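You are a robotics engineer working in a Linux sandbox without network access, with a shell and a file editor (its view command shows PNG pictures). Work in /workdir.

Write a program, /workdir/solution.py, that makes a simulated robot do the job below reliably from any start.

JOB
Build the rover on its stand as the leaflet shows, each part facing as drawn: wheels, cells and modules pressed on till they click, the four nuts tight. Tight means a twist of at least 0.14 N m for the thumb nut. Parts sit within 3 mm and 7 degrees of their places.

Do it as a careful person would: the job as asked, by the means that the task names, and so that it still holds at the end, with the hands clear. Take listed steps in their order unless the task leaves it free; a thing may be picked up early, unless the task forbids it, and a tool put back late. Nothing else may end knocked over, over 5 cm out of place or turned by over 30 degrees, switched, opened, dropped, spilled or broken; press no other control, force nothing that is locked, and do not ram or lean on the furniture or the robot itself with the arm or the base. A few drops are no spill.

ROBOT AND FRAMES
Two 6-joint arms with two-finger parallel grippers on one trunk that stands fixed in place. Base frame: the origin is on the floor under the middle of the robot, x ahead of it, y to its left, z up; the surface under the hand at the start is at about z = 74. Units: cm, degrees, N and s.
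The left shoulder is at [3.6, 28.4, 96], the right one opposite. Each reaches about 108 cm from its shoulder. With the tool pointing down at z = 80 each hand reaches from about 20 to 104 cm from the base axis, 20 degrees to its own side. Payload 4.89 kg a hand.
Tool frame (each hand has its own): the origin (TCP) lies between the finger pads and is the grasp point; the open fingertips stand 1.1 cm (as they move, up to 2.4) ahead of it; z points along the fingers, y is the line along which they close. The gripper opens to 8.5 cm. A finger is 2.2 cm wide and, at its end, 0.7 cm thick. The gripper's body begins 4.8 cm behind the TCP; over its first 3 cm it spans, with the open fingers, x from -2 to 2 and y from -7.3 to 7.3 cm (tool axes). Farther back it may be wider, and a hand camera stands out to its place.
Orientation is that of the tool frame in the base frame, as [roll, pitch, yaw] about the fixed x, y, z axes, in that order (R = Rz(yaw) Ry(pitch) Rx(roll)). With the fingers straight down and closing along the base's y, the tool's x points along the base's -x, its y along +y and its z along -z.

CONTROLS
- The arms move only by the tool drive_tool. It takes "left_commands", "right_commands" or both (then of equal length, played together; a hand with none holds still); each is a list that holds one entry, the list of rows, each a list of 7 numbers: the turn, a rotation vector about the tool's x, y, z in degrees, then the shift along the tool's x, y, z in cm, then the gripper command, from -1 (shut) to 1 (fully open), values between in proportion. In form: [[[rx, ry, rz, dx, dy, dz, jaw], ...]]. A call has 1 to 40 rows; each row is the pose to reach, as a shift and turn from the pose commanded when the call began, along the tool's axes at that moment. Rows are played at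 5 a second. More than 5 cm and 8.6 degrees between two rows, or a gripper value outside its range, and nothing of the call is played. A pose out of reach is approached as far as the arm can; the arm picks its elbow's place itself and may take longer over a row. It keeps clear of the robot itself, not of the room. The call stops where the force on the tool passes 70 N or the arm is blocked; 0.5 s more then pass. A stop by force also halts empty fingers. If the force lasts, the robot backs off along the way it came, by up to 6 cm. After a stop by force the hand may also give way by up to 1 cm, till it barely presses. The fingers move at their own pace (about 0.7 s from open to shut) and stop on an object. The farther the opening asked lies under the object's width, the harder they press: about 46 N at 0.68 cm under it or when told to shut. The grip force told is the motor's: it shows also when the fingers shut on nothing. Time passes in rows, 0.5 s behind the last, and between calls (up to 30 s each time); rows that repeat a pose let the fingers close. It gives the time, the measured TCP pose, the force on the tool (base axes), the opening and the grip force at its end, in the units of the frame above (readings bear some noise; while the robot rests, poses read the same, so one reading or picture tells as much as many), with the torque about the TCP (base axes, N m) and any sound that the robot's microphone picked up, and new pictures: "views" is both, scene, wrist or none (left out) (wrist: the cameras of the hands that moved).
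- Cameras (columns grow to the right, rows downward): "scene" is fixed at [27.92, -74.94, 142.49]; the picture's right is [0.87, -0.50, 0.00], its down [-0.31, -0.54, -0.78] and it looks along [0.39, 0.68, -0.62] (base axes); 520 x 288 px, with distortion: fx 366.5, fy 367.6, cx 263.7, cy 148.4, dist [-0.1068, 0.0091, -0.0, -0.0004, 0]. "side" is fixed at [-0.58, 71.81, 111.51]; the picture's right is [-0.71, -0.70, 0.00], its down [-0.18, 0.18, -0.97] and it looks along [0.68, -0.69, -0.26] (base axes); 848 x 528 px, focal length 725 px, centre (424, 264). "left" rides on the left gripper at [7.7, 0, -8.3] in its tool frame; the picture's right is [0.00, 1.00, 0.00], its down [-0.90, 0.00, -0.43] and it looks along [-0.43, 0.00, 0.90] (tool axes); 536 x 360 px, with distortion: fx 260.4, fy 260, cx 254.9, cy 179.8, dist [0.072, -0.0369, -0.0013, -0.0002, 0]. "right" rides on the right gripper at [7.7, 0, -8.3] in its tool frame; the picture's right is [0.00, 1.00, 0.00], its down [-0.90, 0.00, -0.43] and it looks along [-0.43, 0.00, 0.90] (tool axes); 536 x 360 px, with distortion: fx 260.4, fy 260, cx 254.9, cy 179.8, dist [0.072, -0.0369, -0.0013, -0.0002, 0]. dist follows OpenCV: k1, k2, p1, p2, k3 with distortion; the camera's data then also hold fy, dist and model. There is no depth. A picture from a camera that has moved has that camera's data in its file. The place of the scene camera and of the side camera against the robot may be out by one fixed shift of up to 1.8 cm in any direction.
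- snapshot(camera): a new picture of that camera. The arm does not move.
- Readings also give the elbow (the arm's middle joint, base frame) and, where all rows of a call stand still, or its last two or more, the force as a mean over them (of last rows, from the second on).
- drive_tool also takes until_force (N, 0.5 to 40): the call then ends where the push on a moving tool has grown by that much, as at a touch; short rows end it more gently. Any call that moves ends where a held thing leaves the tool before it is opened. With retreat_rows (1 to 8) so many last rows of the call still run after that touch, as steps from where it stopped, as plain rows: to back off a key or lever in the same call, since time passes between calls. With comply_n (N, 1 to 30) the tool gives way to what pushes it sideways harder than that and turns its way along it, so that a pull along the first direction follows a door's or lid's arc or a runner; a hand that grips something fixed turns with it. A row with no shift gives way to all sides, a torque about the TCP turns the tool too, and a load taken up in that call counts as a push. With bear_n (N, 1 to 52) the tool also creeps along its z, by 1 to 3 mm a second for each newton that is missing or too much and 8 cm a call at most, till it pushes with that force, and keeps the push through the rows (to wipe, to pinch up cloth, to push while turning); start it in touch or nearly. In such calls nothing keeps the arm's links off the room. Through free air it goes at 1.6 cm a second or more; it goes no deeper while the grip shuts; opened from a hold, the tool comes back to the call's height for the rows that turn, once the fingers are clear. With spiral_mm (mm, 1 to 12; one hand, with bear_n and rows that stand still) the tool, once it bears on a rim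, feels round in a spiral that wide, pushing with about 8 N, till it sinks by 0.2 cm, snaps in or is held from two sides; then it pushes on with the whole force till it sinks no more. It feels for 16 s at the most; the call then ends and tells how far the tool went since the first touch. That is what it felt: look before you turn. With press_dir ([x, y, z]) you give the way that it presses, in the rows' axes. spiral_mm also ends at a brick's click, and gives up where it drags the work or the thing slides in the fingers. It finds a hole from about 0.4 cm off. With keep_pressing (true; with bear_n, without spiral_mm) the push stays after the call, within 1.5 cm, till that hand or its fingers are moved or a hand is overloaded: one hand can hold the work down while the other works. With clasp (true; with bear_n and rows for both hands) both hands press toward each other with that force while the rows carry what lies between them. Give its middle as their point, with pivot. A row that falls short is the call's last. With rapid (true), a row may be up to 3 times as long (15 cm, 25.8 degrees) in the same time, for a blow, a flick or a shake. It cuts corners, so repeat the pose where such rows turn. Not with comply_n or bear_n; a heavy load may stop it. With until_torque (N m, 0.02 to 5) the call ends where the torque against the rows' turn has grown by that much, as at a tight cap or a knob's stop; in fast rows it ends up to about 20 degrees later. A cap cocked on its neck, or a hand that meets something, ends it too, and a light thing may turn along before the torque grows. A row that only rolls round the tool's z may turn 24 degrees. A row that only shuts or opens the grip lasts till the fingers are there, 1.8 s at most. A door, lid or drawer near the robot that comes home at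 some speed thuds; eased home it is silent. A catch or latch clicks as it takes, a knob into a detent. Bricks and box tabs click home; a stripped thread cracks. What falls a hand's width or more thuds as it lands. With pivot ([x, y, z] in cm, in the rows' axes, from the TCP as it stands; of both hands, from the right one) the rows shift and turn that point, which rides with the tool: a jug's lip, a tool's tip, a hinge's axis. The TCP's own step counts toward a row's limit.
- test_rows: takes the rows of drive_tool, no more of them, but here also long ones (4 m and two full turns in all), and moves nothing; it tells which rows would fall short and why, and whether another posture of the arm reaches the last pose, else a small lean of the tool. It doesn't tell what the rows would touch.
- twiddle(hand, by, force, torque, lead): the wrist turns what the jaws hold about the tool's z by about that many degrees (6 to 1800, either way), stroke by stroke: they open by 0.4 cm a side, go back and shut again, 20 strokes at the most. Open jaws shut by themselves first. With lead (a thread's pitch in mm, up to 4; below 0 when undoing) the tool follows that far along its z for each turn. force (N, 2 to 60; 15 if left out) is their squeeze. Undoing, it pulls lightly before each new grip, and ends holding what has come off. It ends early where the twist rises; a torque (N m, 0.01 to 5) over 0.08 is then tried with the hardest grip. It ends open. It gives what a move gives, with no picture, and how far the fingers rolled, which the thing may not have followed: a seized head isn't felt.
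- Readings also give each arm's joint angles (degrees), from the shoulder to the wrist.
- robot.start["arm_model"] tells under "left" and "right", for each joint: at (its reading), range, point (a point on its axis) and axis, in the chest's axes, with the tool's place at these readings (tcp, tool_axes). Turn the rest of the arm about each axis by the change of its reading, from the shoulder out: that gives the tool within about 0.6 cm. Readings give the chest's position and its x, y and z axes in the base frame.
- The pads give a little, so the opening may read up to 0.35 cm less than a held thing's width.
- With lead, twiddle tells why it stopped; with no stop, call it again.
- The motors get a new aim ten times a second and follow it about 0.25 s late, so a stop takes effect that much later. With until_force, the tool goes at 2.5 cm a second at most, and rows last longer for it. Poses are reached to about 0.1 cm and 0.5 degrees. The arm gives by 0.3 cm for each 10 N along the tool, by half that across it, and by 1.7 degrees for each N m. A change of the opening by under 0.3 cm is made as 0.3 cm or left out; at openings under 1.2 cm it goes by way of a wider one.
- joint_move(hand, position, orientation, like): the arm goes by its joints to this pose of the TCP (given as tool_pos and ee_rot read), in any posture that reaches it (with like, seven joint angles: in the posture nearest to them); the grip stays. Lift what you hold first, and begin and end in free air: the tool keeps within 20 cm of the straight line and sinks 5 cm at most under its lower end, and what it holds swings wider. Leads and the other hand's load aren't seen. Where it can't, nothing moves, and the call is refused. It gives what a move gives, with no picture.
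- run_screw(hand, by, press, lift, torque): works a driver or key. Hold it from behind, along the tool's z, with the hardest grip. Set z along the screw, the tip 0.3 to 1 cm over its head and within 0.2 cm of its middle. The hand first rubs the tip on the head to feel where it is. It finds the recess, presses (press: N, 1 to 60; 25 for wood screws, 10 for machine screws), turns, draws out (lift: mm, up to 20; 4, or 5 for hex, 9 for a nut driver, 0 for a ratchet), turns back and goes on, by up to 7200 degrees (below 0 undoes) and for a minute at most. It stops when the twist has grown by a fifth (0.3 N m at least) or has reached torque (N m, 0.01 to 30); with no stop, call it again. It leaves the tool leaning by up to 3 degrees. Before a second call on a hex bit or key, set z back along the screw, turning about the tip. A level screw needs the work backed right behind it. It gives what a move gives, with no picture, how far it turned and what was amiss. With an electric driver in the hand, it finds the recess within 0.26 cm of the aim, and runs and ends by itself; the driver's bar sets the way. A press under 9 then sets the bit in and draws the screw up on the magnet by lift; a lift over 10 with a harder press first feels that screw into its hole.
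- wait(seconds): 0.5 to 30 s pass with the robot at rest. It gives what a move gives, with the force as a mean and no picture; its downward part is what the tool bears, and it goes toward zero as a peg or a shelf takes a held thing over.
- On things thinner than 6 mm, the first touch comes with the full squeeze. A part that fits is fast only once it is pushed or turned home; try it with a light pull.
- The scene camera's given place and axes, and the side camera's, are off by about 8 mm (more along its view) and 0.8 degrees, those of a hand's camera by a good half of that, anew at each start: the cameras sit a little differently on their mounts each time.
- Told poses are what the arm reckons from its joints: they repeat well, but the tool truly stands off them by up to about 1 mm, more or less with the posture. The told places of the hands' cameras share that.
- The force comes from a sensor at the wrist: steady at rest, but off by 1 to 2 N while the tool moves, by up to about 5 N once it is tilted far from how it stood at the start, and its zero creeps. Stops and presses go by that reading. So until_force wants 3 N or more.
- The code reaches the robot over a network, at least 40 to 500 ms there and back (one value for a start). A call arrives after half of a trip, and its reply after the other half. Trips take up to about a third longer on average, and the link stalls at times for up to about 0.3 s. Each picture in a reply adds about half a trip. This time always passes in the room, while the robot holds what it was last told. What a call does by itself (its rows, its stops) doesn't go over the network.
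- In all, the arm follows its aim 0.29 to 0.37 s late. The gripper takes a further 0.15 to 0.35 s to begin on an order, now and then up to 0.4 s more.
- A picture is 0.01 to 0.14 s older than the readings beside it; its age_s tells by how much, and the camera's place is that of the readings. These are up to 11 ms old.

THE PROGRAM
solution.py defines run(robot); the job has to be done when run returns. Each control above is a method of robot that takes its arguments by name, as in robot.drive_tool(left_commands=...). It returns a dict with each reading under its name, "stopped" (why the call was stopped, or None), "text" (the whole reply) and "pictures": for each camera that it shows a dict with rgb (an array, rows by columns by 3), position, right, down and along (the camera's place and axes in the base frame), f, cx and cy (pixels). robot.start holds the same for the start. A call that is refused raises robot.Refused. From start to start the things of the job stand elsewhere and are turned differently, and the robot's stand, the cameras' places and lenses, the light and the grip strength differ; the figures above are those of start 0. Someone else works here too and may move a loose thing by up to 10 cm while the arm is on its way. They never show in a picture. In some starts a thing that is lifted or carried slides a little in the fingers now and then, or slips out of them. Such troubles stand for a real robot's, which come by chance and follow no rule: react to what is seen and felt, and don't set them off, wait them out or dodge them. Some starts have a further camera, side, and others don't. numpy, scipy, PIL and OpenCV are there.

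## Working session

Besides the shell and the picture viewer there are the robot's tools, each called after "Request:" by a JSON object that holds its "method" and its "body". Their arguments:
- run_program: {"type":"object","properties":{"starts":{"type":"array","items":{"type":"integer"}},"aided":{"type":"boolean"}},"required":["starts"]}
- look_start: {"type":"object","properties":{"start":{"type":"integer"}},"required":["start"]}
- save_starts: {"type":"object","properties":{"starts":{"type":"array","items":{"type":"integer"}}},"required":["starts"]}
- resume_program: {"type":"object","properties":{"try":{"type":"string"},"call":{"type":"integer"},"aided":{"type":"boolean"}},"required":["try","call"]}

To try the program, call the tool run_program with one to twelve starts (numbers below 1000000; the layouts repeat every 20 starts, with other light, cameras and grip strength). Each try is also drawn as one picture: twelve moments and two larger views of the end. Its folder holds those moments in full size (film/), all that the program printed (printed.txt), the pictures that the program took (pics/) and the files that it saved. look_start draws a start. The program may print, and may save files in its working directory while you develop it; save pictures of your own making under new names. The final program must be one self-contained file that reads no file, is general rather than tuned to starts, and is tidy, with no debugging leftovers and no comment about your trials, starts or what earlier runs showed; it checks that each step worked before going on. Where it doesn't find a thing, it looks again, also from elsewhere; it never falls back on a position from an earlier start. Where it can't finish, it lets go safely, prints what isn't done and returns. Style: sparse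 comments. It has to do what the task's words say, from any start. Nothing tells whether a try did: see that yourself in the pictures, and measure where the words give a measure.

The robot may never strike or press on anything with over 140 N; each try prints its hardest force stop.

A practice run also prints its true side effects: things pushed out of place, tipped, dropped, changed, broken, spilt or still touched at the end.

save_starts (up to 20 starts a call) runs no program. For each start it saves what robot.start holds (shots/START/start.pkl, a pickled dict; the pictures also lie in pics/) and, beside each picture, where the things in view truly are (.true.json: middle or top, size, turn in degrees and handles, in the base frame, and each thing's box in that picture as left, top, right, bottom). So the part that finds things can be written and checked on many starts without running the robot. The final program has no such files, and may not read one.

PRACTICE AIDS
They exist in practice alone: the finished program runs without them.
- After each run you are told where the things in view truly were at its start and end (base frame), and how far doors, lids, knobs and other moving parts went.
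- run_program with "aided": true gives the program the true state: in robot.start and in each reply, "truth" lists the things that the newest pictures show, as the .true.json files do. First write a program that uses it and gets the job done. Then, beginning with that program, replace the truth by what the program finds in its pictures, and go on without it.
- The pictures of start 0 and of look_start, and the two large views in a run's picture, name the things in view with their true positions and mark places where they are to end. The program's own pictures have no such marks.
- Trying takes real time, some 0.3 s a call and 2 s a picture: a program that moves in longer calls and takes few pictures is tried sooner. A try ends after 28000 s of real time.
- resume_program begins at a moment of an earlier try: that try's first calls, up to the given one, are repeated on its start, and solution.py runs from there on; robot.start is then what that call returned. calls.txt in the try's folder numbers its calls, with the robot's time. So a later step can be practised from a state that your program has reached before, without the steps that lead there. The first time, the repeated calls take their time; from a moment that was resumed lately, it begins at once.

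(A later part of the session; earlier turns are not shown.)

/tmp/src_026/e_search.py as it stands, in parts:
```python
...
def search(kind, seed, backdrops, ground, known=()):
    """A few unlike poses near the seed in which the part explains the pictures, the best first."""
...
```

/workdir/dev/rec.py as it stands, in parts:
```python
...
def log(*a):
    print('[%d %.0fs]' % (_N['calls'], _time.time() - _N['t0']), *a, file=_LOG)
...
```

View /workdir/runs/026_start60/film.png

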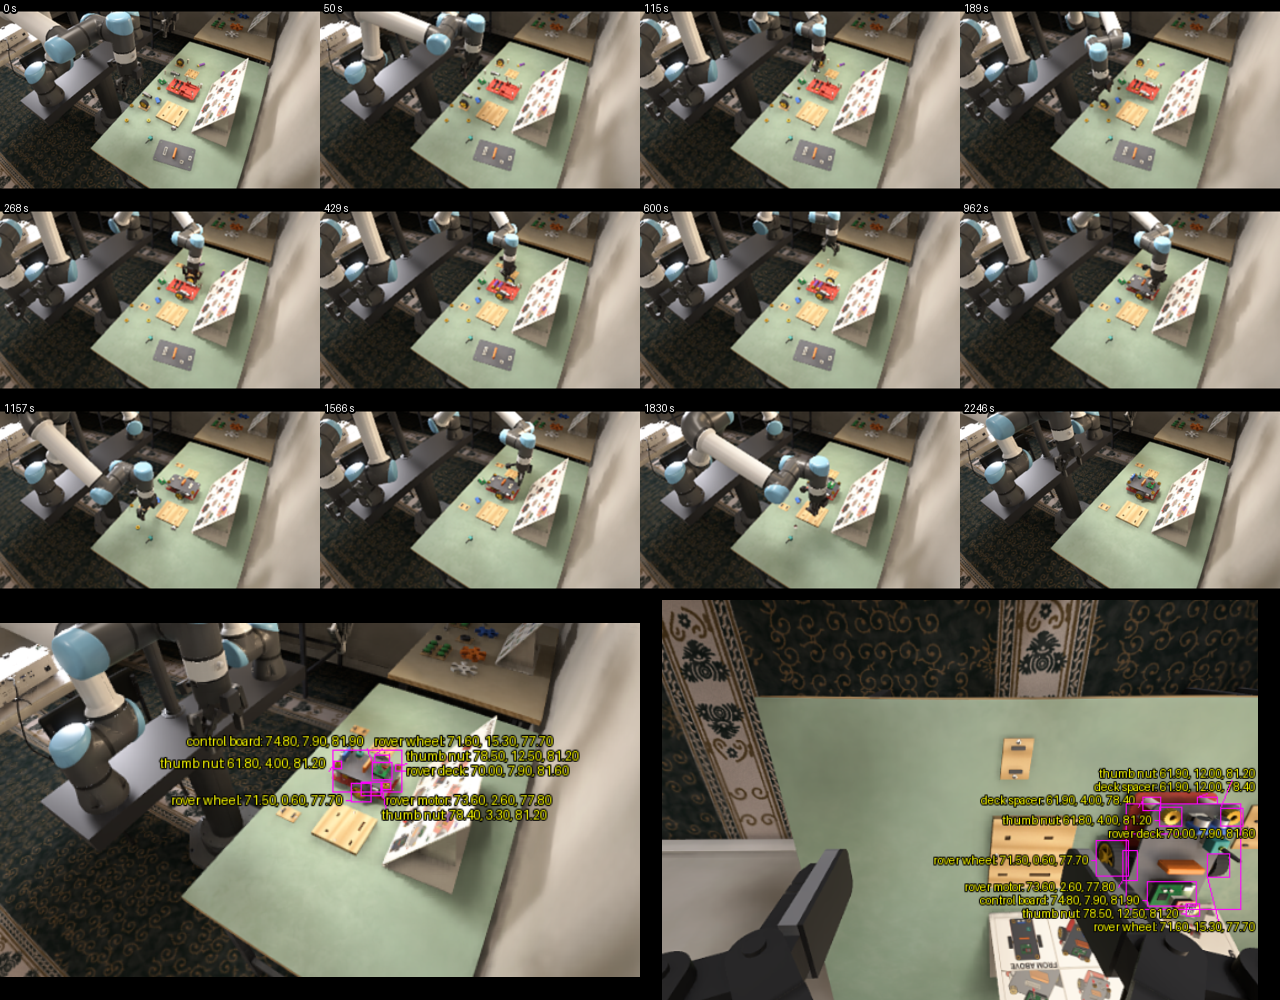

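```bash
cd /workdir; cat dev/lg.sh; W=170 dev/lg.sh 026_start61 88 245 | head -120
```

```text
#!/bin/bash
# lg.sh RUN [from] [to] [extra exclude regex]: compact log between two call numbers; A=1 shows the drive calls too
cd /workdir/runs; f=$(ls -d $1 2>/dev/null || ls -d $1* | head -1)
X='drive_tool [0-9]+ +(\{.until_force.: [0-9]*\} )?t[^|]*$| look |SAVED'; [ -n "$A" ] && X='^$'
awk -v a=${2:-0} -v b=${3:-99999} '{n=substr($1,2)+0; if ($1 !~ /^\[/ || (n>=a && n<=b)) print}' $f/log.txt | sed 's/; the commanded pose now lies[^|]*got//; s/stopped in row \([0-9]*\) ([a-z]* hand): the force on the tool changed by as much as was asked/FORCESTOP\1/; s/  */ /g; s/\[ /[/g; s/ \]/]/g; s/ [0-9]*s\]/]/' | grep -vE "$X" | grep -vE "${4:-^$}" | cut -c1-${W:-220}
[88] realign d[-0.007 0.009 0.002] r[-0.02 0.02 0.04] 0.5
[88] CHECK motor d[-0.046 0.006 0.074] r[0.74 -0.31 0.01] [0.09 0.8] 0.47 True
[88] plan wheel [46.214 26.572 77.216] [0.33 -0. -179.8] right 0.36 [46.214 26.577 78.247] [180. -0.33 -89.8] -> [61.625 -4.289 78.805] [179.9 0.03 -89.79] seat
[96] bore 1.0 20.254414
[96] inspected wheel d[-0.022 -0.056 0.061] r[-0. 0.55 179.95] [46.192 26.515 77.277] [-0.02 -0. 0.14] [2.4 0.5 0.97]
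[96] plan wheel [46.192 26.515 77.277] [-0.02 -0. 0.14] right 0.33 [46.192 26.516 78.308] [-180. -0.02 -89.86] -> [61.571 10.411 78.812] [179.9 0.03 -89.79] seat
[98] regrasp fit d[-0.005 0.009 -0.001] r[0.01 0. -0.06]
[99] at grasp d[0.034 -0.005 0.003] r[-0.2 -0.1 0.21]
[100] slide [0. 0. 0.]
[101] hold [-0.037 0.008 1.058] [-179.84 -0. -89.83] pre d[-0.029 -0.027 -0.007] r[0.1 0.04 0.15] free d[-0.042 -0. 0.032] r[0. 0.02 -0.01] 0.38
[104] review d[-0.011 0.004 -0.015] r[0. 0.43 0.05] aside 0.018 0.34 0.38
[104] realign d[-0.116 0.009 0.001] r[-0. -0.01 -0.08] 0.34
[104] left 1.86 F 0.0 d[0.078 1.856 -0.009] r[-0.06 -0.18 -0.2] False
[106] left 0.70 F 1.8 d[0.008 0.696 0.041] r[-0.06 -0.18 -0.2] False
[107] left 0.17 F 0.9 d[0.008 0.166 0.041] r[-0.06 -0.18 -0.2] False
[108] left 0.06 F 10.5 d[-0.042 0.056 0.081] r[0.24 -0.08 -0.] False
[109] left 0.03 F 23.1 d[-0.082 0.026 0.161] r[0.84 -0.08 0.2] False
[110] left -0.10 F 32.4 d[-0.142 -0.104 0.311] r[1.24 -0.17 0.3] False
[111] left -0.48 F 36.0 d[-0.172 -0.484 0.391] r[1.44 -0.27 0.7] False
[112] left -0.55 F 49.6 d[-0.172 -0.554 0.521] r[2.14 -0.35 1.19] False
[113] left -0.60 F 59.7 d[-0.162 -0.604 0.651] r[2.65 -0.53 1.79] False
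[113] MISS [0. 0. 0.]
[115] review d[-0.136 0.005 -0.127] r[-0. -0.61 0.03] aside 0.186 0.05 0.38
[115] realign d[-0.048 -0.085 0.001] r[0.01 0.01 0.26] 0.34
[115] left 2.16 F 0.0 d[0.062 2.162 0.236] r[-0.17 0.01 -0.36] False
[117] left 0.67 F 2.1 d[0.022 0.672 0.076] r[-0.17 0.01 0.24] False
[118] left 0.45 F 7.8 d[-0.018 0.452 0.246] r[0.03 -0.09 0.24] False
[119] left -0.14 F 4.7 d[0.002 -0.138 0.246] r[-0.07 0.01 0.24] False
[120] left -0.22 F 17.3 d[-0.008 -0.218 0.286] r[0.53 -0.08 0.64] False
[121] left -0.25 F 31.2 d[-0.028 -0.248 0.306] r[1.13 -0.07 0.84] False
[122] left -0.32 F 43.3 d[-0.048 -0.318 0.396] r[1.83 -0.25 1.24] False
[123] left -0.36 F 56.1 d[-0.068 -0.358 0.496] r[2.54 -0.32 1.84] False
[123] MISS [-0. 0. -0.14]
[125] review d[0.187 0.002 -0.169] r[0. -0.38 -0.04] aside 0.036 0.03 0.38
[125] realign d[0.008 0.018 0.001] r[0. 0.02 0.08] 0.32
[125] left 1.94 F 0.0 d[0.022 1.942 -0.255] r[0.03 0.09 0.06] False
[127] left 0.64 F 0.9 d[0.042 0.642 0.045] r[0.03 0.09 0.06] False
[128] left 0.23 F 1.1 d[0.052 0.232 0.005] r[0.03 0.09 0.06] False
[129] left -0.23 F 3.8 d[0.022 -0.228 0.015] r[0.13 0.09 0.16] False
[130] left -0.27 F 17.8 d[-0.018 -0.268 0.055] r[0.83 0. 0.46] False
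[131] left -0.29 F 27.5 d[-0.008 -0.288 0.165] r[1.33 -0.09 0.66] False
[132] left -0.36 F 40.8 d[-0.008 -0.358 0.325] r[2.03 -0.17 0.96] False
[133] left -0.42 F 53.0 d[-0.018 -0.418 0.465] r[2.63 -0.14 1.55] False
[133] MISS [0. -0. 0.14]
[135] review d[0.008 0.006 -0.144] r[-0. -4.56 0.06] aside 0.085 0.05 0.38
[135] realign d[-0.023 -0.014 0.001] r[-0.01 -0.02 -0.43] 0.31
[135] left 2.00 F 0.0 d[0.133 1.996 0.135] r[0.04 0.11 0.49] False
[137] left 0.65 F 0.9 d[0.043 0.646 -0.005] r[0.04 0.11 -0.01] False
[138] left 0.23 F 1.2 d[0.073 0.226 0.055] r[-0.06 0.11 -0.01] False
[139] left -0.16 F 6.0 d[0.043 -0.164 0.105] r[0.24 0.01 0.19] False
[140] left -0.22 F 16.4 d[0.083 -0.224 0.125] r[0.74 0.02 0.89] False
[141] left -0.25 F 30.0 d[0.073 -0.254 0.265] r[1.44 -0.07 1.09] False
[142] left -0.32 F 43.0 d[0.073 -0.324 0.385] r[2.04 -0.06 1.29] False
[143] left -0.37 F 55.1 d[0.033 -0.374 0.495] r[2.74 -0.14 1.68] False
[143] MISS [-0.14 -0.001 0.]
[145] review d[0.084 0.004 -0.142] r[0. -1.78 -0.03] aside 0.026 0.03 0.38
[145] realign d[-0.012 0.015 0.001] r[-0.01 -0.01 0.62] 0.29
[145] left 1.91 F 0.0 d[-0.105 1.913 0.026] r[0.05 0.12 -0.63] False
[147] left 0.69 F 1.0 d[0.035 0.693 0.076] r[-0.05 0.12 -0.13] False
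[148] left 0.22 F 2.0 d[-0.005 0.223 0.056] r[0.05 0.12 -0.13] False
[149] left -0.23 F 3.6 d[0.015 -0.227 0.096] r[0.05 0.12 -0.03] False
[150] left -0.28 F 18.2 d[-0.005 -0.277 0.126] r[0.75 0.13 0.37] False
[151] left -0.30 F 30.8 d[-0.035 -0.297 0.216] r[1.35 -0.05 0.66] False
[152] left -0.35 F 40.9 d[-0.035 -0.347 0.326] r[1.95 -0.04 0.86] False
[153] left -0.43 F 53.6 d[-0.035 -0.427 0.486] r[2.56 -0.11 1.36] False
[153] MISS [0.14 0.001 -0.]
[155] review d[0.027 0.005 -0.139] r[-0. -3.51 0.03] aside 0.068 0.03 0.38
[155] realign d[0.031 -0.018 0.001] r[-0. 0.03 -0.48] 0.31
[155] left 1.96 F 0.0 d[0.072 1.964 0.276] r[-0.05 0.09 0.34] False
[157] left 0.65 F 0.6 d[0.012 0.654 0.026] r[-0.04 0.09 -0.16] False
[158] left 0.60 F 12.4 d[-0.058 0.604 0.086] r[0.36 0.1 -0.06] False
[158] MISS [-0. 0. -0.28]
[160] review d[0.218 0.003 -0.203] r[-0. -1.43 0.04] aside 0.038 0.04 0.38
[160] realign d[0.001 0.003 0.001] r[-0.01 0.02 0.19] 0.31
[160] left 1.92 F 0.0 d[0.033 1.916 -0.554] r[-0.04 0.08 -0.35] False
[162] left 0.64 F 1.6 d[-0.027 0.636 0.036] r[-0.04 0.08 0.15] False
[163] left 0.28 F 1.0 d[-0.037 0.276 -0.004] r[-0.04 0.08 0.15] False
[164] left -0.20 F 4.1 d[-0.017 -0.204 0.046] r[0.16 0.08 0.35] False
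[165] left -0.25 F 16.5 d[-0.017 -0.254 0.126] r[0.86 -0.11 0.75] False
[166] left -0.31 F 29.5 d[-0.027 -0.314 0.226] r[1.57 -0.29 0.95] False
[167] left -0.38 F 42.4 d[-0.037 -0.384 0.386] r[2.27 -0.37 1.34] False
[168] left -0.44 F 51.6 d[-0.057 -0.444 0.496] r[2.68 -0.45 1.84] False
[168] MISS [0. -0. 0.28]
[170] review d[-0.006 0.006 -0.153] r[-0. -4.18 0.03] aside 0.102 0.03 0.38
[170] realign d[-0.009 0.012 0.001] r[-0.01 -0.02 -0.04] 0.34
[170] left 1.96 F 0.0 d[0.169 1.965 0.465] r[0.07 0.1 0.19] False
[172] left 0.65 F 0.8 d[0.029 0.655 0.045] r[-0.03 0.1 0.19] False
[173] left 0.56 F 10.8 d[-0.051 0.565 0.075] r[0.37 0. 0.29] False
[174] left 0.56 F 17.9 d[-0.081 0.555 0.155] r[0.47 -0.19 0.19] False
[174] MISS [-0.14 -0. -0.14]
[176] review d[0.167 -0.001 -0.2] r[-0. -1.07 0.01] aside 0.002 0.03 0.38
[176] realign d[0.023 -0.035 0.001] r[-0.01 -0.02 0.28] 0.31
[176] left 2.00 F 0.0 d[-0.328 2. -0.284] r[-0.12 -0.08 -0.39] False
[178] left 0.65 F 0.8 d[-0.008 0.65 0.016] r[-0.12 -0.08 0.11] False
[179] left 0.22 F 1.2 d[0.002 0.22 -0.014] r[-0.12 -0.08 0.11] False
[180] left -0.21 F 4.6 d[0.032 -0.21 0.036] r[0.08 -0.08 0.21] False
[181] left -0.26 F 16.0 d[-0.018 -0.26 0.106] r[0.78 -0.17 0.51] False
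[182] left -0.30 F 29.5 d[-0.048 -0.3 0.296] r[1.49 -0.25 0.8] False
[183] left -0.35 F 41.4 d[-0.068 -0.35 0.406] r[2.09 -0.53 1.3] False
[184] left -0.44 F 52.4 d[-0.078 -0.44 0.516] r[2.6 -0.6 1.89] False
[184] MISS [0.14 0. 0.14]
[186] review d[0.045 0. -0.154] r[0. -3.75 -0.] aside 0.063 0.04 0.38
[186] realign d[-0.001 0.02 0.001] r[-0.01 0.01 -0.64] 0.33
[186] left 1.95 F 0.0 d[-0.077 1.946 0.286] r[-0.11 -0.09 0.84] False
[188] left 0.67 F 0.8 d[0.003 0.666 0.046] r[-0.11 -0.09 -0.26] False
[189] left 0.40 F 5.1 d[-0.077 0.396 0.206] r[0.09 -0.09 -0.16] False
[190] left -0.15 F 4.6 d[-0.027 -0.154 0.206] r[-0.01 -0.19 -0.16] False
[191] left -0.20 F 15.6 d[-0.037 -0.204 0.226] r[0.59 -0.09 0.44] False
[192] left -0.27 F 30.7 d[-0.077 -0.274 0.306] r[1.19 -0.08 0.84] False
[193] left -0.31 F 44.1 d[-0.097 -0.314 0.396] r[1.89 -0.07 1.14] False
[194] left -0.36 F 55.6 d[-0.137 -0.364 0.536] r[2.69 -0.15 1.54] False
[194] MISS [0.14 0.001 -0.14]
[196] review d[0.124 -0.004 -0.138] r[0. -1.19 -0.04] aside 0.008 0.04 0.38
[196] realign d[0.044 0.081 0.001] r[-0.01 0.02 -0.65] 0.32
[196] left 1.90 F 0.0 d[0.146 1.903 -0.274] r[-0.01 -0.01 0.49] False
[198] left 0.70 F 1.1 d[0.006 0.703 0.076] r[-0.01 -0.01 -0.01] False
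[199] left 0.23 F 0.6 d[-0.024 0.233 0.016] r[-0.01 -0.01 -0.01] False
[200] left -0.22 F 3.4 d[0.026 -0.217 0.086] r[0.09 -0.01 0.09] False
[201] left -0.30 F 16.7 d[-0.024 -0.297 0.146] r[0.89 -0.11 0.99] False
[202] left -0.33 F 28.6 d[-0.034 -0.327 0.206] r[1.39 -0.21 1.29] False
```

```bash
cd /workdir; cat dev/sm.py | head -60; grep -n " look " runs/026_start61/log.txt | awk '$1+0>=0' | sed -n '30,60p' | cut -c1-150
```

```text
"""sm.py run:v run:v ... : show views upright from several runs"""
from off import *
import argparse
a=argparse.ArgumentParser(); a.add_argument('v',nargs='+'); a.add_argument('-r',type=float,default=130); a.add_argument('-c',type=float,nargs=2,default=(255,180)); a.add_argument('-s',type=int,default=400); a.add_argument('-n',type=int,default=4); n=a.parse_args()
ims=[]
for x in n.v:
    run,i=x.split(':'); d=glob.glob(f'/workdir/runs/{run}')[0]
    v=loadview(f'{d}/v{int(i):03d}.pkl'); s=n.s/2/n.r; M=np.array([[-s,0,n.s/2+s*n.c[0]],[0,-s,n.s/2+s*n.c[1]]]); im=cv2.warpAffine(bgr(v),M,(n.s,n.s),flags=cv2.INTER_CUBIC); cv2.putText(im,x,(4,14),0,.5,(0,255,255),1); ims.append(im)
mont(ims,'/workdir/pics/m.png',n.n,1)
98:[74 255s] look left v029 [-47.7  -18.01 -77.39] age 0.119
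102:[77 259s] look left v030 [-64.23  -7.67 -83.04] age 0.109
117:[86 272s] look left v031 [-63.67  -7.91 -85.65] age 0.113
119:[88 274s] look left v032 [-63.85  -7.74 -85.71] age 0.092
127:[92 281s] look right v033 [-45.96 -26.63 -85.04] age 0.102
129:[94 283s] look right v034 [-46.19 -26.83 -85.12] age 0.104
131:[96 285s] look right v035 [-46.24 -23.51 -84.62] age 0.116
136:[98 288s] look right v036 [-46.21 -26.51 -82.83] age 0.114
142:[101 292s] look right v037 [-46.22 -26.52 -78.34] age 0.122
146:[104 295s] look right v038 [-61.55 -12.24 -78.83] age 0.108
169:[115 317s] look right v039 [-61.46 -12.33 -78.81] age 0.095
190:[125 347s] look right v040 [-61.42 -12.13 -78.6 ] age 0.105
211:[135 375s] look right v041 [-61.42 -12.16 -78.85] age 0.121
232:[145 407s] look right v042 [-61.37 -12.11 -78.74] age 0.11
253:[155 432s] look right v043 [-61.5  -12.13 -78.71] age 0.091
264:[160 439s] look right v044 [-61.44 -12.09 -78.44] age 0.117
285:[170 461s] look right v045 [-61.43 -12.15 -79.04] age 0.1
298:[176 470s] look right v046 [-61.2  -12.16 -78.57] age 0.099
319:[186 490s] look right v047 [-61.53 -12.11 -78.86] age 0.095
340:[196 512s] look right v048 [-61.6  -12.13 -78.58] age 0.108
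363:[207 537s] look right v049 [-46.24 -26.33 -79.22] age 0.116
376:[216 550s] look left v050 [-46.38  20.54 -85.04] age 0.111
378:[218 552s] look left v051 [-46.24  20.7  -85.06] age 0.104
380:[220 554s] look left v052 [-46.27  17.48 -84.62] age 0.109
385:[222 558s] look left v053 [-46.26  20.45 -82.81] age 0.106
391:[225 563s] look left v054 [-46.29  20.47 -78.34] age 0.092
395:[228 567s] look left v055 [-61.35   6.2  -78.8 ] age 0.098
414:[239 588s] look left v056 [-61.79   4.39 -85.71] age 0.116
416:[241 590s] look left v057 [-61.64   4.57 -85.66] age 0.119
422:[243 597s] look left v058 [-46.34 -26.52 -85.23] age 0.121
424:[245 599s] look left v059 [-46.26 -26.35 -85.22] age 0.11
```

```bash
cd /workdir; W=170 dev/lg.sh 026_start61 203 245 "left -?[0-9]\.[0-9]+ F [0-9]\." | head -60; echo; W=150 dev/lg.sh 026_start67 88 290 "realign|left 1\.|left 2\." | head -70
```

```text
[203] left -0.39 F 40.3 d[-0.074 -0.387 0.296] r[2.09 -0.3 1.59] False
[204] left -0.43 F 54.1 d[-0.084 -0.427 0.446] r[2.79 -0.39 1.88] False
[204] MISS [-0.14 -0.001 0.14]
[205] SETBACK it does not go in
[207] review d[0.146 -0.001 -0.156] r[0. -0.61 -0.02] aside 0.013 0.05 0.38
[213] plan wheel [46.245 -20.463 77.167] [0.45 0. -0.17] left 0.39 [46.245 -20.471 78.199] [180. -0.45 89.83] -> [61.582 10.398 78.814] [-179.89 0.03 89.34] seat
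[220] bore 1.0 2.9101486
[220] inspected wheel d[0.031 -0.012 0.108] r[0. 0.77 -179.88] [46.275 -20.475 77.275] [-0.04 0. 179.95] [2.38 0.55 0.97]
[220] plan wheel [46.275 -20.475 77.275] [-0.04 0. 179.95] left 0.35 [46.275 -20.476 78.306] [180. -0.04 89.95] -> [61.413 -4.301 78.823] [-179.89 0.03 89.34] seat
[222] regrasp fit d[0.001 -0.005 -0.001] r[0.05 0. 0.01]
[223] at grasp d[0.004 0.012 0.005] r[-0.09 0.1 -0.26]
[224] slide [0. 0. 0.]
[225] hold [-0.041 -0.004 1.06] [179.39 -0. -90.13] pre d[-0.03 0.008 -0.006] r[0.1 0.52 0.12] free d[-0.047 0.001 0.043] r[-0. 0.04 -0.02] 0.35
[228] review d[0.006 0.004 -0.027] r[-0. 0.07 -0.09] aside 0.013 0.34 0.35
[228] realign d[0.045 -0.093 0.001] r[0.01 -0.02 0.75] 0.33
[230] left 0.62 F -0.1 d[0.023 -0.617 0.068] r[0.04 0.11 -0.26] False
[231] left 0.19 F -0.2 d[0.073 -0.187 0.058] r[0.04 0.01 -0.26] False
[232] left 0.04 F 10.1 d[0.023 -0.037 0.118] r[-0.26 -0.09 -0.36] False
[233] left -0.02 F 23.0 d[-0.027 0.023 0.188] r[-0.76 -0.09 -0.46] False
[234] l drive_tool 6 t460 [61.48 -4.14 79.13] F [-0.2 -32.1 1.6] T [-0.35 -0.06 0.01] w 5.55 g 43.4 | heard: snap
[234] left -0.18 F 31.9 d[-0.077 0.183 0.278] r[-1.26 -0.09 -0.56] True
[241] realign d[0.047 0.105 0.001] r[0.01 -0.01 -0.14] 0.44
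[241] CHECK wheel d[0.019 -0.053 0.037] r[3.12 0.01 0.62] [0.07 3.18] 0.38 True
[241] plan wheel [46.185 26.552 77.298] [0.06 0.1 -0.17] left 0.53 [46.187 26.551 78.33] [-179.9 -0.06 89.83] -> [61.594 10.426 78.819] [-179.91 0.02 89.95] seat

[88] CHECK motor d[0.013 0.024 -0.015] r[0.85 -0.13 0.06] [0.03 0.86] 0.54 True
[88] plan wheel [56.199 -10.529 77.178] [-1.08 0. 179.79] left 0.42 [56.199 -10.548 78.21] [180. -1.08 89.79] -> [71.544 5.684 78.801] [-179.97 0.05 9
[94] bore 1.0 2.9826298
[94] inspected wheel d[0.023 0.042 0.049] r[-1.03 0. 0.27] [56.222 -10.487 77.228] [-0.05 0. -179.94] [2.47 0.45 1.]
[94] plan wheel [56.222 -10.487 77.228] [-0.05 0. -179.94] left 0.4 [56.222 -10.487 78.259] [180. -0.05 90.06] -> [71.544 5.684 78.801] [-179.97 0.05 
[96] regrasp fit d[-0.002 -0.006 0.006] r[0.01 -0. -0.02]
[97] at grasp d[0.019 -0.006 -0.035] r[0.04 -0.1 -0.04]
[98] slide [0. 0. 0.]
[99] hold [0.001 -0. 1.025] [179.95 0. -90.04] pre d[-0.005 0.011 -0.001] r[-0.1 0.09 0.01] free d[-0.014 -0. 0.017] r[-0. 0.08 -0.02] 0.36
[102] review d[-0.009 -0.008 0.003] r[0. 0.3 -0.02] aside 0.010 0.35 0.36
[104] left 0.72 F 2.7 d[-0.017 -0.724 0.025] r[0.19 -0.12 0.04] False
[105] left 0.23 F 0.3 d[-0.057 -0.234 0.025] r[0.19 -0.12 0.04] False
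[106] left 0.14 F 10.5 d[-0.017 -0.144 0.055] r[-0.11 -0.12 -0.06] False
[107] left 0.06 F 22.2 d[-0.097 -0.064 0.105] r[-0.61 -0.22 -0.36] False
[108] left -0.09 F 30.5 d[-0.127 0.086 0.185] r[-1.21 -0.12 -0.36] False
[109] left -0.45 F 36.0 d[-0.097 0.446 0.255] r[-1.51 -0.21 -0.66] False
[110] left -0.51 F 46.8 d[-0.117 0.506 0.355] r[-2.01 -0.3 -1.15] False
[111] left -0.59 F 58.7 d[-0.127 0.586 0.485] r[-2.51 -0.38 -1.85] False
[111] MISS [0. 0. 0.]
[113] review d[-0.072 0.003 -0.104] r[-0. -1.21 0.] aside 0.122 0.05 0.36
[115] left 0.70 F 1.2 d[-0.02 -0.701 0.007] r[-0.02 0.1 0.19] False
[116] left 0.29 F 4.1 d[-0.05 -0.291 0.057] r[-0.12 -0. 0.19] False
[117] left -0.22 F 2.4 d[-0.01 0.219 0.107] r[-0.02 0.1 0.19] False
[118] left -0.39 F 13.9 d[-0.04 0.389 0.147] r[-0.42 0. -0.31] False
[119] left -0.42 F 24.7 d[-0.05 0.419 0.157] r[-0.72 0. -0.51] False
[120] left -0.45 F 38.7 d[-0.05 0.449 0.217] r[-1.43 -0.09 -0.81] False
[121] left -0.51 F 50.2 d[-0.08 0.509 0.307] r[-2.03 -0.27 -1.31] False
[121] MISS [-0. -0. -0.14]
[123] review d[0.053 0.004 -0.118] r[-0. -4.33 0.02] aside 0.034 0.05 0.36
[125] left 0.65 F 0.5 d[-0.008 -0.646 -0.031] r[-0.04 0.12 0.19] False
[126] left 0.20 F 0.8 d[-0.038 -0.196 0.039] r[-0.04 0.12 0.19] False
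[127] left -0.27 F 0.3 d[-0.048 0.274 -0.031] r[-0.04 0.12 0.19] False
[128] left -0.38 F 12.4 d[-0.008 0.384 -0.031] r[-0.64 0.03 -0.51] False
[129] left -0.43 F 23.2 d[-0.028 0.434 0.089] r[-1.14 0.03 -0.71] False
[130] left -0.47 F 36.7 d[-0.058 0.474 0.199] r[-1.84 -0.06 -0.9] False
[131] left -0.53 F 48.4 d[-0.068 0.534 0.299] r[-2.35 -0.14 -1.4] False
[132] left -0.60 F 59.2 d[-0.088 0.604 0.429] r[-2.65 -0.32 -2.1] False
[132] MISS [0. 0. 0.14]
[134] review d[0.027 0.002 -0.095] r[-0. -4.14 0.] aside 0.040 0.05 0.36
[136] left 0.64 F -0.1 d[0.003 -0.644 -0.022] r[0.15 0.04 -0.04] False
[137] left 0.24 F 0.3 d[-0.047 -0.244 -0.042] r[0.05 0.04 -0.04] False
[138] left -0.31 F 0.7 d[0.003 0.306 -0.022] r[0.15 0.04 0.06] False
[139] left -0.37 F 10.7 d[-0.027 0.366 -0.022] r[-0.35 0.04 -0.54] False
[140] left -0.43 F 22.9 d[-0.047 0.426 0.058] r[-0.85 0.05 -0.84] False
[141] left -0.46 F 36.4 d[-0.067 0.456 0.168] r[-1.55 0.05 -1.04] False
[142] left -0.52 F 47.7 d[-0.107 0.516 0.308] r[-2.15 -0.03 -1.44] False
[143] left -0.56 F 58.5 d[-0.137 0.556 0.428] r[-2.55 -0.12 -1.83] False
[143] MISS [0.14 0. -0.]
[145] review d[-0.01 0.005 -0.08] r[-0. -3.86 0.01] aside 0.058 0.05 0.36
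[147] left 0.64 F -0.4 d[0.01 -0.636 0.02] r[0.14 0.02 -0.26] False
[148] left 0.21 F -0.0 d[0.07 -0.206 -0.01] r[0.14 0.02 -0.26] False
[149] left -0.21 F -0.1 d[0.04 0.214 -0.02] r[0.14 0.02 -0.26] False
[150] left -0.41 F 11.0 d[0.03 0.414 0.03] r[-0.66 -0.08 -0.65] False
[151] left -0.45 F 23.5 d[-0. 0.454 0.15] r[-1.16 -0.17 -0.95] False
[152] left -0.48 F 34.0 d[0.01 0.484 0.2] r[-1.66 -0.17 -1.15] False
[153] left -0.51 F 48.2 d[-0.03 0.514 0.29] r[-2.26 -0.16 -1.45] False
[154] left -0.57 F 59.9 d[-0.04 0.574 0.41] r[-2.76 -0.24 -1.95] False
[154] MISS [-0.14 -0. 0.]
[156] review d[0.016 -0.003 -0.108] r[0. -3.93 -0.02] aside 0.056 0.05 0.36
[158] left 0.66 F 1.0 d[-0.033 -0.656 -0.009] r[-0.07 0.03 -0.2] False
[159] left 0.45 F 7.3 d[-0.083 -0.446 -0.019] r[-0.27 0.03 -0.2] False
[160] left 0.42 F 20.1 d[-0.133 -0.416 0.071] r[-0.58 -0.07 -0.4] False
[161] left 0.26 F 28.4 d[-0.153 -0.256 0.121] r[-0.88 -0.17 -0.5] False
[162] left -0.02 F 32.7 d[-0.163 0.024 0.121] r[-0.88 -0.17 -0.6] False
[163] left -0.36 F 39.3 d[-0.183 0.364 0.241] r[-1.48 -0.36 -1.1] False
[164] left -0.38 F 51.5 d[-0.153 0.384 0.301] r[-2.08 -0.35 -1.1] False
[164] MISS [-0. -0. -0.28]
[166] review d[-0.058 0.009 -0.12] r[0. -4.09 -0.03] aside 0.121 0.08 0.36
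[168] left 0.66 F 0.6 d[-0.008 -0.663 0.02] r[-0.08 -0.06 0.07] False
[169] left 0.27 F 3.6 d[-0.038 -0.273 -0.01] r[-0.07 0.04 0.07] False
```

```bash
cd /workdir; cat > dev/t40.py <<'E'
import glob,re
for f in sorted(glob.glob('/workdir/runs/02[0-6]_start*/log.txt')):
    cur=None; out=[]; seq=[]; g=None
    for l in open(f):
        m=re.search(r'\] plan (\w+) .* (left|right) .* (seat|layover)',l)
        if m: cur=(m.group(1),m.group(2),m.group(3))
        if not cur or cur[0]!='wheel' or cur[2]!='seat': continue
        m=re.search(r' g ([\d.]+)',l)
        if m and float(m.group(1))>20: g=m.group(1)
        m=re.search(r'left (-?[\d.]+) F (-?[\d.]+) .* (True|False)$',l.strip())
        if m:
            seq.append((float(m.group(1)),float(m.group(2))))
            if m.group(3)=='True':
                out.append(f'{cur[1][0]} g{g} snap {seq[-2][1]:.0f}->{seq[-1][1]:.0f} ({seq[-2][0]:.2f}->{seq[-1][0]:.2f})'); seq=[]
        if 'MISS [0. 0. 0.]' in re.sub(r' +',' ',l).replace('-0.','0.').replace('[ ','['): out.append(f'{cur[1][0]} g{g} MISS@{seq[-1][0]:.2f}'); seq=[]
        if 'SETBACK' in l and 'go in' in l: out.append('FAIL')
    print(f.split('/')[-2], ' | '.join(out))
E
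python3 dev/t40.py | cut -c1-200
```

```text
020_start10 l g41.0 snap 25->33 (0.06->-0.08) | l g40.2 snap 12->25 (0.08->-0.04)
020_start11 r g43.0 snap 14->26 (0.13->-0.00) | l g42.1 snap 39->53 (-0.51->-0.61)
020_start12 l g42.8 snap 12->22 (0.06->-0.04) | l g42.5 snap 13->23 (0.05->-0.07)
020_start13 l g38.7 snap 24->34 (0.07->-0.08) | r g38.4 snap 21->34 (-0.00->-0.16)
020_start14 l g41.8 snap 26->36 (0.03->-0.12) | l g43.8 snap 11->23 (0.05->-0.09)
020_start15 r g47.6 snap 13->25 (0.15->0.01) | l g47.5 snap 10->23 (0.06->-0.09)
020_start8 r g45.4 MISS@-0.62 | r g45.5 snap 46->56 (-0.16->-0.24) | l g46.8 snap 10->22 (0.09->-0.03)
020_start9 l g43.1 snap 23->32 (0.03->-0.11) | r g43.5 snap 10->20 (0.04->-0.09)
021_start1 
021_start17 
022_start20 l g44.0 snap 23->32 (0.06->-0.14) | l g45.0 snap 23->32 (0.07->-0.10)
022_start21 r g37.9 snap 13->23 (0.17->0.01) | l g37.7 snap 22->34 (0.00->-0.16)
022_start22 l g37.8 snap 25->36 (0.03->-0.14) | r g37.4 snap 26->34 (0.01->-0.13)
022_start23 l g37.9 snap 12->24 (0.09->-0.05) | l g37.8 snap 11->23 (0.08->-0.05)
022_start24 l g40.5 snap 11->22 (0.03->-0.11) | l g40.9 snap 12->24 (0.05->-0.09)
022_start25 r g46.3 snap 25->32 (0.06->-0.14) | l g45.8 snap 50->62 (-0.59->-0.70)
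022_start26 l g40.7 snap 25->34 (0.10->-0.07) | r g40.8 snap 24->33 (0.01->-0.12)
022_start27 l g48.6 snap 10->20 (0.07->-0.08) | l g47.9 snap 10->20 (0.06->-0.09)
022_start36 l g36.7 snap 12->21 (0.11->-0.01) | l g36.5 snap 23->33 (0.00->-0.12)
022_start37 l g47.6 snap 22->32 (0.09->-0.09) | r g47.7 snap 11->20 (0.02->-0.08)
022_start38 l g47.1 snap 21->31 (0.02->-0.09) | r g47.9 snap 8->18 (0.04->-0.09)
022_start39 r g40.7 snap 11->22 (0.14->-0.02) | l g40.6 snap 21->30 (-0.01->-0.15)
023_start25 
024_start40 l g45.7 snap 23->32 (0.09->-0.05) | l g45.5 snap 10->20 (0.07->-0.05)
024_start45 l g38.5 snap 14->26 (0.15->0.04) | l g39.1 snap 23->34 (-0.04->-0.21)
024_start46 l g37.7 snap 14->24 (0.09->0.00) | l g37.9 snap 11->22 (0.06->-0.09)
024_start48 l g39.3 snap 9->18 (0.05->-0.07) | l g39.0 snap 21->31 (-0.03->-0.14)
024_start49 l g40.1 snap 12->23 (0.16->-0.00) | r g39.6 snap 10->20 (0.06->-0.06)
024_start50 l g39.1 snap 12->22 (0.10->-0.03) | l g38.6 snap 23->34 (-0.01->-0.22)
024_start51 r g49.0 snap 28->41 (-0.42->-0.50) | l g51.0 snap 11->21 (-0.03->-0.13)
024_start52 l g48.3 snap 26->31 (0.10->-0.22) | r g48.9 snap 22->31 (0.02->-0.19)
024_start53 l g42.6 snap 26->33 (0.11->-0.19) | r g42.1 snap 23->33 (-0.03->-0.17)
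024_start54 l g42.8 snap 28->37 (0.07->-0.06) | l g42.7 snap 24->36 (0.04->-0.10)
024_start55 l g46.0 snap 28->41 (-0.34->-0.47) | r g46.8 snap 9->21 (0.20->0.06)
024_start58 r g41.4 snap 21->32 (0.06->-0.10) | l g41.4 snap 10->19 (0.05->-0.06)
025_start0 
025_start10 
026_start60 l g37.3 snap 20->28 (-0.00->-0.14) | l g38.8 snap 10->20 (0.04->-0.10)
026_start61 r g43.5 MISS@-0.60 | FAIL | l g43.4 snap 23->32 (-0.02->-0.18) | l g43.6 snap 24->35 (-0.02->-0.14)
026_start62 l g43.8 snap 22->31 (-0.01->-0.16) | r g42.6 snap 49->60 (-0.60->-0.68)
026_start63 l g38.2 snap 13->23 (0.10->-0.05) | l g38.8 snap 12->23 (0.06->-0.05)
026_start64 l g51.6 snap 12->23 (0.01->-0.10) | l g50.9 snap 11->21 (0.01->-0.15)
026_start65 r g43.1 snap 10->22 (0.05->-0.09) | l g44.9 snap 9->21 (0.03->-0.13)
026_start66 l g41.7 snap 26->33 (0.10->-0.11) | l g41.6 snap 11->22 (0.09->-0.05)
026_start67 l g48.5 MISS@-0.59 | FAIL | l g49.9 snap 9->21 (0.03->-0.09) | r g49.5 snap 23->35 (0.04->-0.10)
026_start68 r g43.4 snap 22->30 (0.03->-0.10) | l g43.4 snap 22->31 (-0.02->-0.14)
026_start69 l g41.5 snap 23->32 (0.06->-0.09) | r g42.1 snap 22->32 (0.01->-0.14)
026_start70 l g39.9 snap 38->49 (-0.40->-0.53) | l g39.9 snap 26->34 (0.07->-0.20)
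026_start71 r g47.5 snap 45->54 (-0.35->-0.42) | l g48.7 snap 14->25 (0.14->0.01)
```

```bash
cd /workdir/dev; OMP_NUM_THREADS=1 PYTHONPATH=.:$PYTHONPATH python3 sm.py 026_start61:37 026_start61:38 026_start61:39 026_start61:41 -r 170 -n 2 -s 500
```

```text
(no output)
```

View /workdir/pics/m.png

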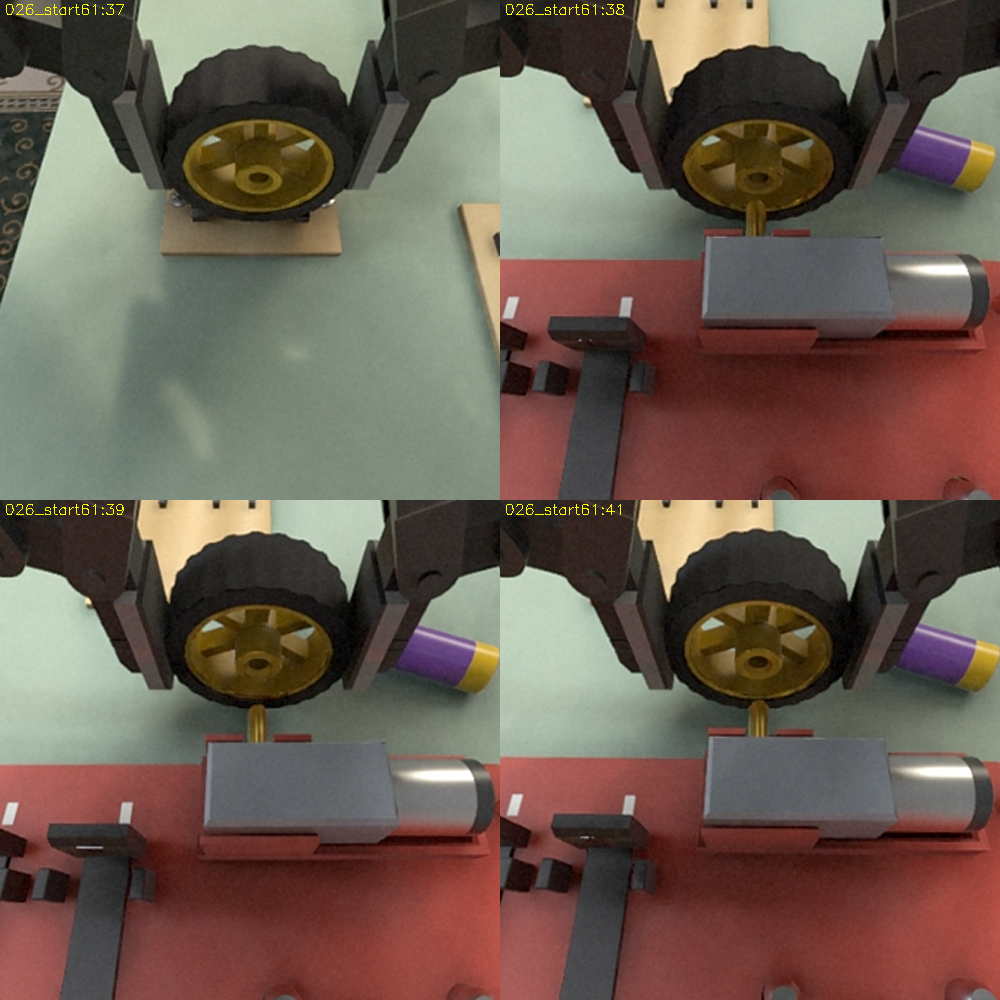

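```bash
cd /workdir; cat src/g_arm.py; cat dev/res.py; cat dev/rec.py
```

```text
# ---------------------------------------------------------------- arms

DOWN = frame(np.diag([-1.0, 1.0, -1.0]))
CAMERA = frame(np.c_[Y, unit(np.array([-0.9, 0, -0.43])), unit(np.array([-0.43, 0, 0.9]))], (7.7, 0, -8.3))
WIDE = 8.5
SETTLING = inverse(stiffness(0.2, 0.05))


class Setback(Exception):
    """A step did not go as planned."""


def wrap(degrees):
    return (degrees + 180) % 360 - 180


def lean_and_heading(pose):
    lean = swing(-Z, pose[:3, 2])
    level = lean[:3, :3].T @ pose[:3, 1]
    return Rotation.from_matrix(lean[:3, :3]).as_rotvec(), np.degrees(np.arctan2(-level[0], level[1]))


def camera_aimed(target, distance, heading, tilt):
    """The tool pose whose camera looks at the target, tilted from straight down toward the heading."""
    tool = spin(Z, heading) @ spin(Y, 25.5 - tilt) @ DOWN
    camera = tool @ CAMERA
    return moved(tool, np.asarray(target) - distance * camera[:3, 2] - camera[:3, 3])


class Hand:
    """One arm: its reach, its moves and its camera."""

    def __init__(self, robot, name):
        self.robot, self.name, self.reply = robot, name, robot.start
        self.side = 1 if name == 'left' else -1
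        self.mount, self.stand = np.eye(4), None
        self.park = moved(DOWN, (42, 58 * self.side, 108))
        self.aim, self.doubt, self.jaw = self.pose, SETTLING.copy(), min(WIDE, self.opening)
        self.tare, self.clicked = np.zeros(3), False
        model = robot.start['arm_model'][name]
        chest = frame(np.array(robot.start['chest axes']).T, robot.start['chest position'])
        points, axes = apply(chest, model['point']), np.array(model['axis']) @ chest[:3, :3].T
        self.base, tool = points[0], self.pose
        self.wrist = (tool[:3, 3] - points[5]) @ tool[:3, 2]
        wrist = tool[:3, 3] - self.wrist * tool[:3, 2]
        self.offset = (wrist - self.base) @ axes[1]
        self.knuckle = np.linalg.norm(np.cross(wrist - points[4], axes[1]))
        self.links = [np.linalg.norm(np.cross(points[b] - points[a], axes[1])) for a, b in ((1, 3), (3, 4))]
        self.roll_sense, self.roll_zero = np.sign(axes[6] @ tool[:3, 2]), 0.0
        self.roll_zero = model['at'][6] - self.posture(tool)[1]

    def read(self, what):
        return np.array(self.reply[f'{self.name}_{what}'], float)

    @property
    def pose(self):
        return frame(Rotation.from_euler('xyz', self.read('ee_rot'), degrees=True).as_matrix(), self.read('tool_pos'))

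    @property
    def opening(self):
        return float(self.read('opening'))

    @property
    def parked(self):
        return gap(self.aim, self.park)[0] < 1

    @property
    def force(self):
        return self.read('force') - self.tare

    def posture(self, tool):
        """For one tool pose or many: slack in the reach, the last joint's angle, and points along the wrist and forearm."""
        wrist = tool[..., :3, 3] - self.wrist * tool[..., :3, 2]
        flat = (wrist - self.base)[..., :2]
        distance = np.maximum(np.linalg.norm(flat, axis=-1), abs(self.offset) + 0.1)
        heading = np.arctan2(flat[..., 1], flat[..., 0]) - np.arcsin(self.offset / distance)
        across = np.stack([-np.sin(heading), np.cos(heading), 0 * heading], -1)
        ahead = unit(np.cross(tool[..., :3, 2], across))
        knuckle = wrist - self.knuckle * ahead
        chord = knuckle - self.offset * across - self.base
        length, (upper, fore) = np.linalg.norm(chord, axis=-1, keepdims=True), self.links
        along = (length ** 2 + upper ** 2 - fore ** 2) / (2 * length)
        elbow = self.base + unit(chord) * along + np.cross(unit(chord), across) * np.sqrt(np.maximum(upper ** 2 - along ** 2, 0))
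        roll = np.degrees(np.arctan2((ahead * -tool[..., :3, 1]).sum(-1), (ahead * tool[..., :3, 0]).sum(-1)))
        links = np.concatenate([np.linspace(wrist, knuckle - 2 * ahead, 3), np.linspace(knuckle, self.base + chord, 3),
                                np.linspace(self.base + chord, elbow, 5)])
        toward_forearm = -np.sign(self.offset) * (tool[..., :3, 2] * across).sum(-1)
        slack = np.min([upper + fore - 1.0 - length[..., 0], length[..., 0] - 16, distance - 24, 60 * (0.8 - toward_forearm)], axis=0)
        return slack, wrap(self.roll_zero + self.roll_sense * roll), links

    def reaches(self, tool):
        slack, roll, _ = self.posture(tool)
        return (slack > 0) & (np.abs(roll) < 166)

    def line(self, start, end, step=4.5):
        """Poses from start to end, turning the way round that the last joint allows."""
        (lean, heading), (last_lean, last_heading) = lean_and_heading(start), lean_and_heading(end)
        turn = wrap(last_heading - heading)
        for turn in (turn, turn - 360 * np.sign(turn)):
            swept = np.hypot(turn, np.degrees(np.linalg.norm(last_lean - lean)))
            count = int(np.ceil(max(gap(start, end)[0] / step, swept / min(7.5, 4 * step), 1)))
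            poses = [frame(Rotation.from_rotvec(lean + t * (last_lean - lean)).as_matrix(), start[:3, 3] + t * (end - start)[:3, 3])
                     @ spin(Z, heading + t * turn) @ DOWN for t in np.arange(1, count + 1) / count]
            if np.abs(np.diff(self.posture(np.array([start] + poses))[1])).max() < 90:
                break
        return poses

    def call(self, control, **arguments):
        try:
            self.reply = getattr(self.robot, control)(**arguments)
        except self.robot.Refused as refusal:
            raise Setback(f'a call was refused: {refusal}') from None
        self.clicked |= bool(re.search('heard:.*(snap|click)', self.reply['text']))
        return self.reply['stopped']

    def play(self, poses, jaw=None, **options):
        """Drives through the poses; returns whether a touch ended that, as until_force asks."""
        if jaw is not None:
            self.jaw = jaw
        command = float(np.clip(self.jaw / WIDE * 2 - 1, -1, 1))
        while poses:
            rows = []
            for pose in poses[:40]:
                twist = twist_between(np.eye(4), inverse(self.aim) @ pose)
                if rows and np.linalg.norm(twist[:3]) > 2.7:
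                    break
                rows.append([*np.degrees(twist[:3]).tolist(), *twist[3:].tolist(), command])
            stopped = self.call('drive_tool', **{f'{self.name}_commands': [rows]}, **options)
            played, poses = poses[:len(rows)], poses[len(rows):]
            if 'as was asked' not in stopped if stopped else 'out of reach' in self.reply['text']:
                self.forget_aim()
                raise Setback(f'the {self.name} hand {(stopped or "falls short").split(";")[0]}')
            if stopped:
                passed = [twisted(a, t * twist_between(a, b)) for a, b in zip([self.aim] + played, played) for t in np.linspace(0, 1, 9)]
                played = [min(passed, key=lambda pose: np.dot(gap(pose, self.pose), (1, 0.1)))]
                self.doubt += SETTLING
            lever = np.eye(6)
            lever[3:, :3] = np.cross((played[-1] - self.aim)[:3, 3], np.eye(3))
            self.aim, self.doubt = played[-1], lever @ self.doubt @ lever.T + SETTLING / 200
            if stopped:
                return True
        return False

    def forget_aim(self):
        self.aim, self.doubt = self.pose, 4 * SETTLING

    def follow(self, poses, **options):
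        """Plays poses through free air. Rows count from the commanded pose, which isn't told: the readings correct its estimate."""
        touched = self.play(poses + poses[-1:], **options)
        if not touched:
            distance, turn = gap(self.aim, self.pose)
            if distance > 0.5 or turn > 2:
                self.doubt += inverse(stiffness(turn + 0.1, distance + 0.1))
            gain = self.doubt @ inverse(self.doubt + SETTLING)
            self.aim, self.doubt = twisted(self.aim, gain @ twist_between(self.aim, self.pose)), self.doubt - gain @ self.doubt
        return touched

    def go(self, *waypoints, step=4.5, **options):
        legs = zip((self.aim, *waypoints), waypoints)
        return self.follow([pose for start, end in legs for pose in self.line(start, end, step)], **options)

    def push(self, end, step=0.15, **options):
        """A slow move that may touch."""
        self.play(self.line(self.aim, end, step) + [end] * 2, **options)
        if 'leant on' in self.reply['text']:
            raise Setback(f'the {self.name} arm touches something')

    def grip(self, jaw):
        self.play([self.aim] * 4, jaw)
        return self.opening

    def ease(self, out):
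        """Takes the push off."""
        self.push(shift(out * ((self.pose - self.aim)[:3, 3] @ out)) @ self.aim, step=0.4)

    def look(self):
        picture = self.robot.snapshot(camera=self.name)['pictures'][self.name]
        return View(picture, self.mount, self.pose, self.opening)


def resumed(robot, path):
    _N['robot'] = robot; w = load(path)
    for h in w.hands: h.reply = robot.start
    return w


def run(robot):
    w = resumed(robot, RESUME)
    try:
        for stage in STAGES:
            if w_until is None or len(w.done) < w_until: w.complete(stage)
        print('The rover is built.')
        if w_after: w_after(w)
    except Setback as setback: print('Stopped', setback)
    except BaseException: log(_tb.format_exc()); raise
    finally: w.withdraw(); log('END')
w_until = w_after = None


# ---- development recorder
import pickle as _pickle, time as _time, copyreg as _copyreg, io as _io, traceback as _tb
np.set_printoptions(precision=3, suppress=True, linewidth=190)
_N = {'views': 0, 'calls': 0, 't0': _time.time()}
_LOG = open('log.txt', 'w', buffering=1)
def log(*a):
    print('[%d %.0fs]' % (_N['calls'], _time.time() - _N['t0']), *a, file=_LOG)
def show(p): return '%s %s' % (p[:3, 3].round(3), Rotation.from_matrix(p[:3, :3]).as_euler('xyz', degrees=True).round(2))
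def dtw(a, b):
    t = twist_between(a, b); return 'd%s r%s' % (t[3:].round(3), np.degrees(t[:3]).round(2))
def _look(self):
    r = self.robot.snapshot(camera=self.name); picture = r['pictures'][self.name]; _N['calls'] += 1
    d = dict(picture); d['reading'] = {k: v for k, v in self.reply.items() if k not in ('pictures', 'arm_model')}; d['hand'] = self.name; d['mount'] = self.mount.copy()
    v = View(picture, self.mount, self.pose, self.opening); v.name = 'v%03d' % _N['views']; _N['views'] += 1
    _pickle.dump(d, open(v.name + '.pkl', 'wb')); log('look', self.name, v.name, np.round(np.array(r.get(self.name + '_tool_pos', [0, 0, 0])) - self.read('tool_pos'), 2), 'age', picture.get('age_s'))
    return v
Hand.look = _look
_call0 = Hand.call
def _call(self, control, **arguments):
    stopped = _call0(self, control, **arguments); r = self.reply; _N['calls'] += 1
    rows = arguments.get(self.name + '_commands'); opts = {k: v for k, v in arguments.items() if not k.endswith('_commands')}
    extra = [l for l in r['text'].split('\n') if not any(l.startswith(p) for p in ('left_', 'right_', 't:', 'chest', 'left joints', 'right joints'))]
    log('  ', self.name[0], control, len(rows[0]) if rows else '', opts or '', 't%.0f' % r['t'], self.read('tool_pos'), 'F', self.read('force').round(1), 'T', self.read('wrist_torque').round(2), 'w', self.opening, 'g', self.read('grip_force'), ('| ' if extra else '') + ' | '.join(extra)[:400])
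    return stopped
Hand.call = _call
class _P(_pickle.Pickler):
    def persistent_id(self, o):
        if isinstance(o, Kind): return 'kind:' + o.name
        if isinstance(o, Step): return 'step:%d' % ORDER.index(o)
        if o is _N.get('robot'): return 'robot'
        if isinstance(o, type) and globals().get(o.__name__) is o and o.__module__ == __name__: return 'class:' + o.__name__
class _U(_pickle.Unpickler):
    def persistent_load(self, i):
        return _N['robot'] if i == 'robot' else KINDS[i[5:]] if i.startswith('kind:') else ORDER[int(i[5:])] if i.startswith('step:') else globals()[i[6:]]
def save(state, tag=''):
    _P(open('state%04d.pk' % _N['calls'], 'wb')).dump((state, _N['calls'], _N['views'])); log('SAVED', _N['calls'], tag)
def load(path):
    state, _N['calls'], _N['views'] = _U(open(path, 'rb')).load(); return state

def _checkpoint(w, tag):
    keep = [(p, 0, p.views) for p in w.bench.loose + w.bench.built]
    replies = [h.reply for h in w.hands]
    for p, _, _ in keep: p.views = {}
    for h in w.hands: h.reply = {k: v for k, v in h.reply.items() if k != 'pictures'}
    save(w, tag)
    for p, a, b in keep: p.views = b
    for h, r in zip(w.hands, replies): h.reply = r
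_advance0 = Builder.advance
def _advance(self, steps):
    if _N.get('done') != len(self.done) or _N.get('setback'):
        _N['done'], _N['setback'] = len(self.done), False
        _checkpoint(self, '==== %d %s' % (len(self.done), steps[0].kind.name))
        if not self.done: log('FOUND', ' '.join(p.kind.name for p in self.bench.loose), 'missing', [k.name for k in KINDS.values() if self.bench.wanted(k)])
    try: _advance0(self, steps)
    except Setback: _N['setback'] = True; raise
Builder.advance = _advance
_run0 = run
def run(robot):
    _N['robot'] = robot
    try: _run0(robot)
    except BaseException: log(_tb.format_exc()); raise
    finally:
        import resource; log('END cpu %.0f rss %.0f' % (_time.process_time(), resource.getrusage(resource.RUSAGE_SELF).ru_maxrss / 1e3))
```

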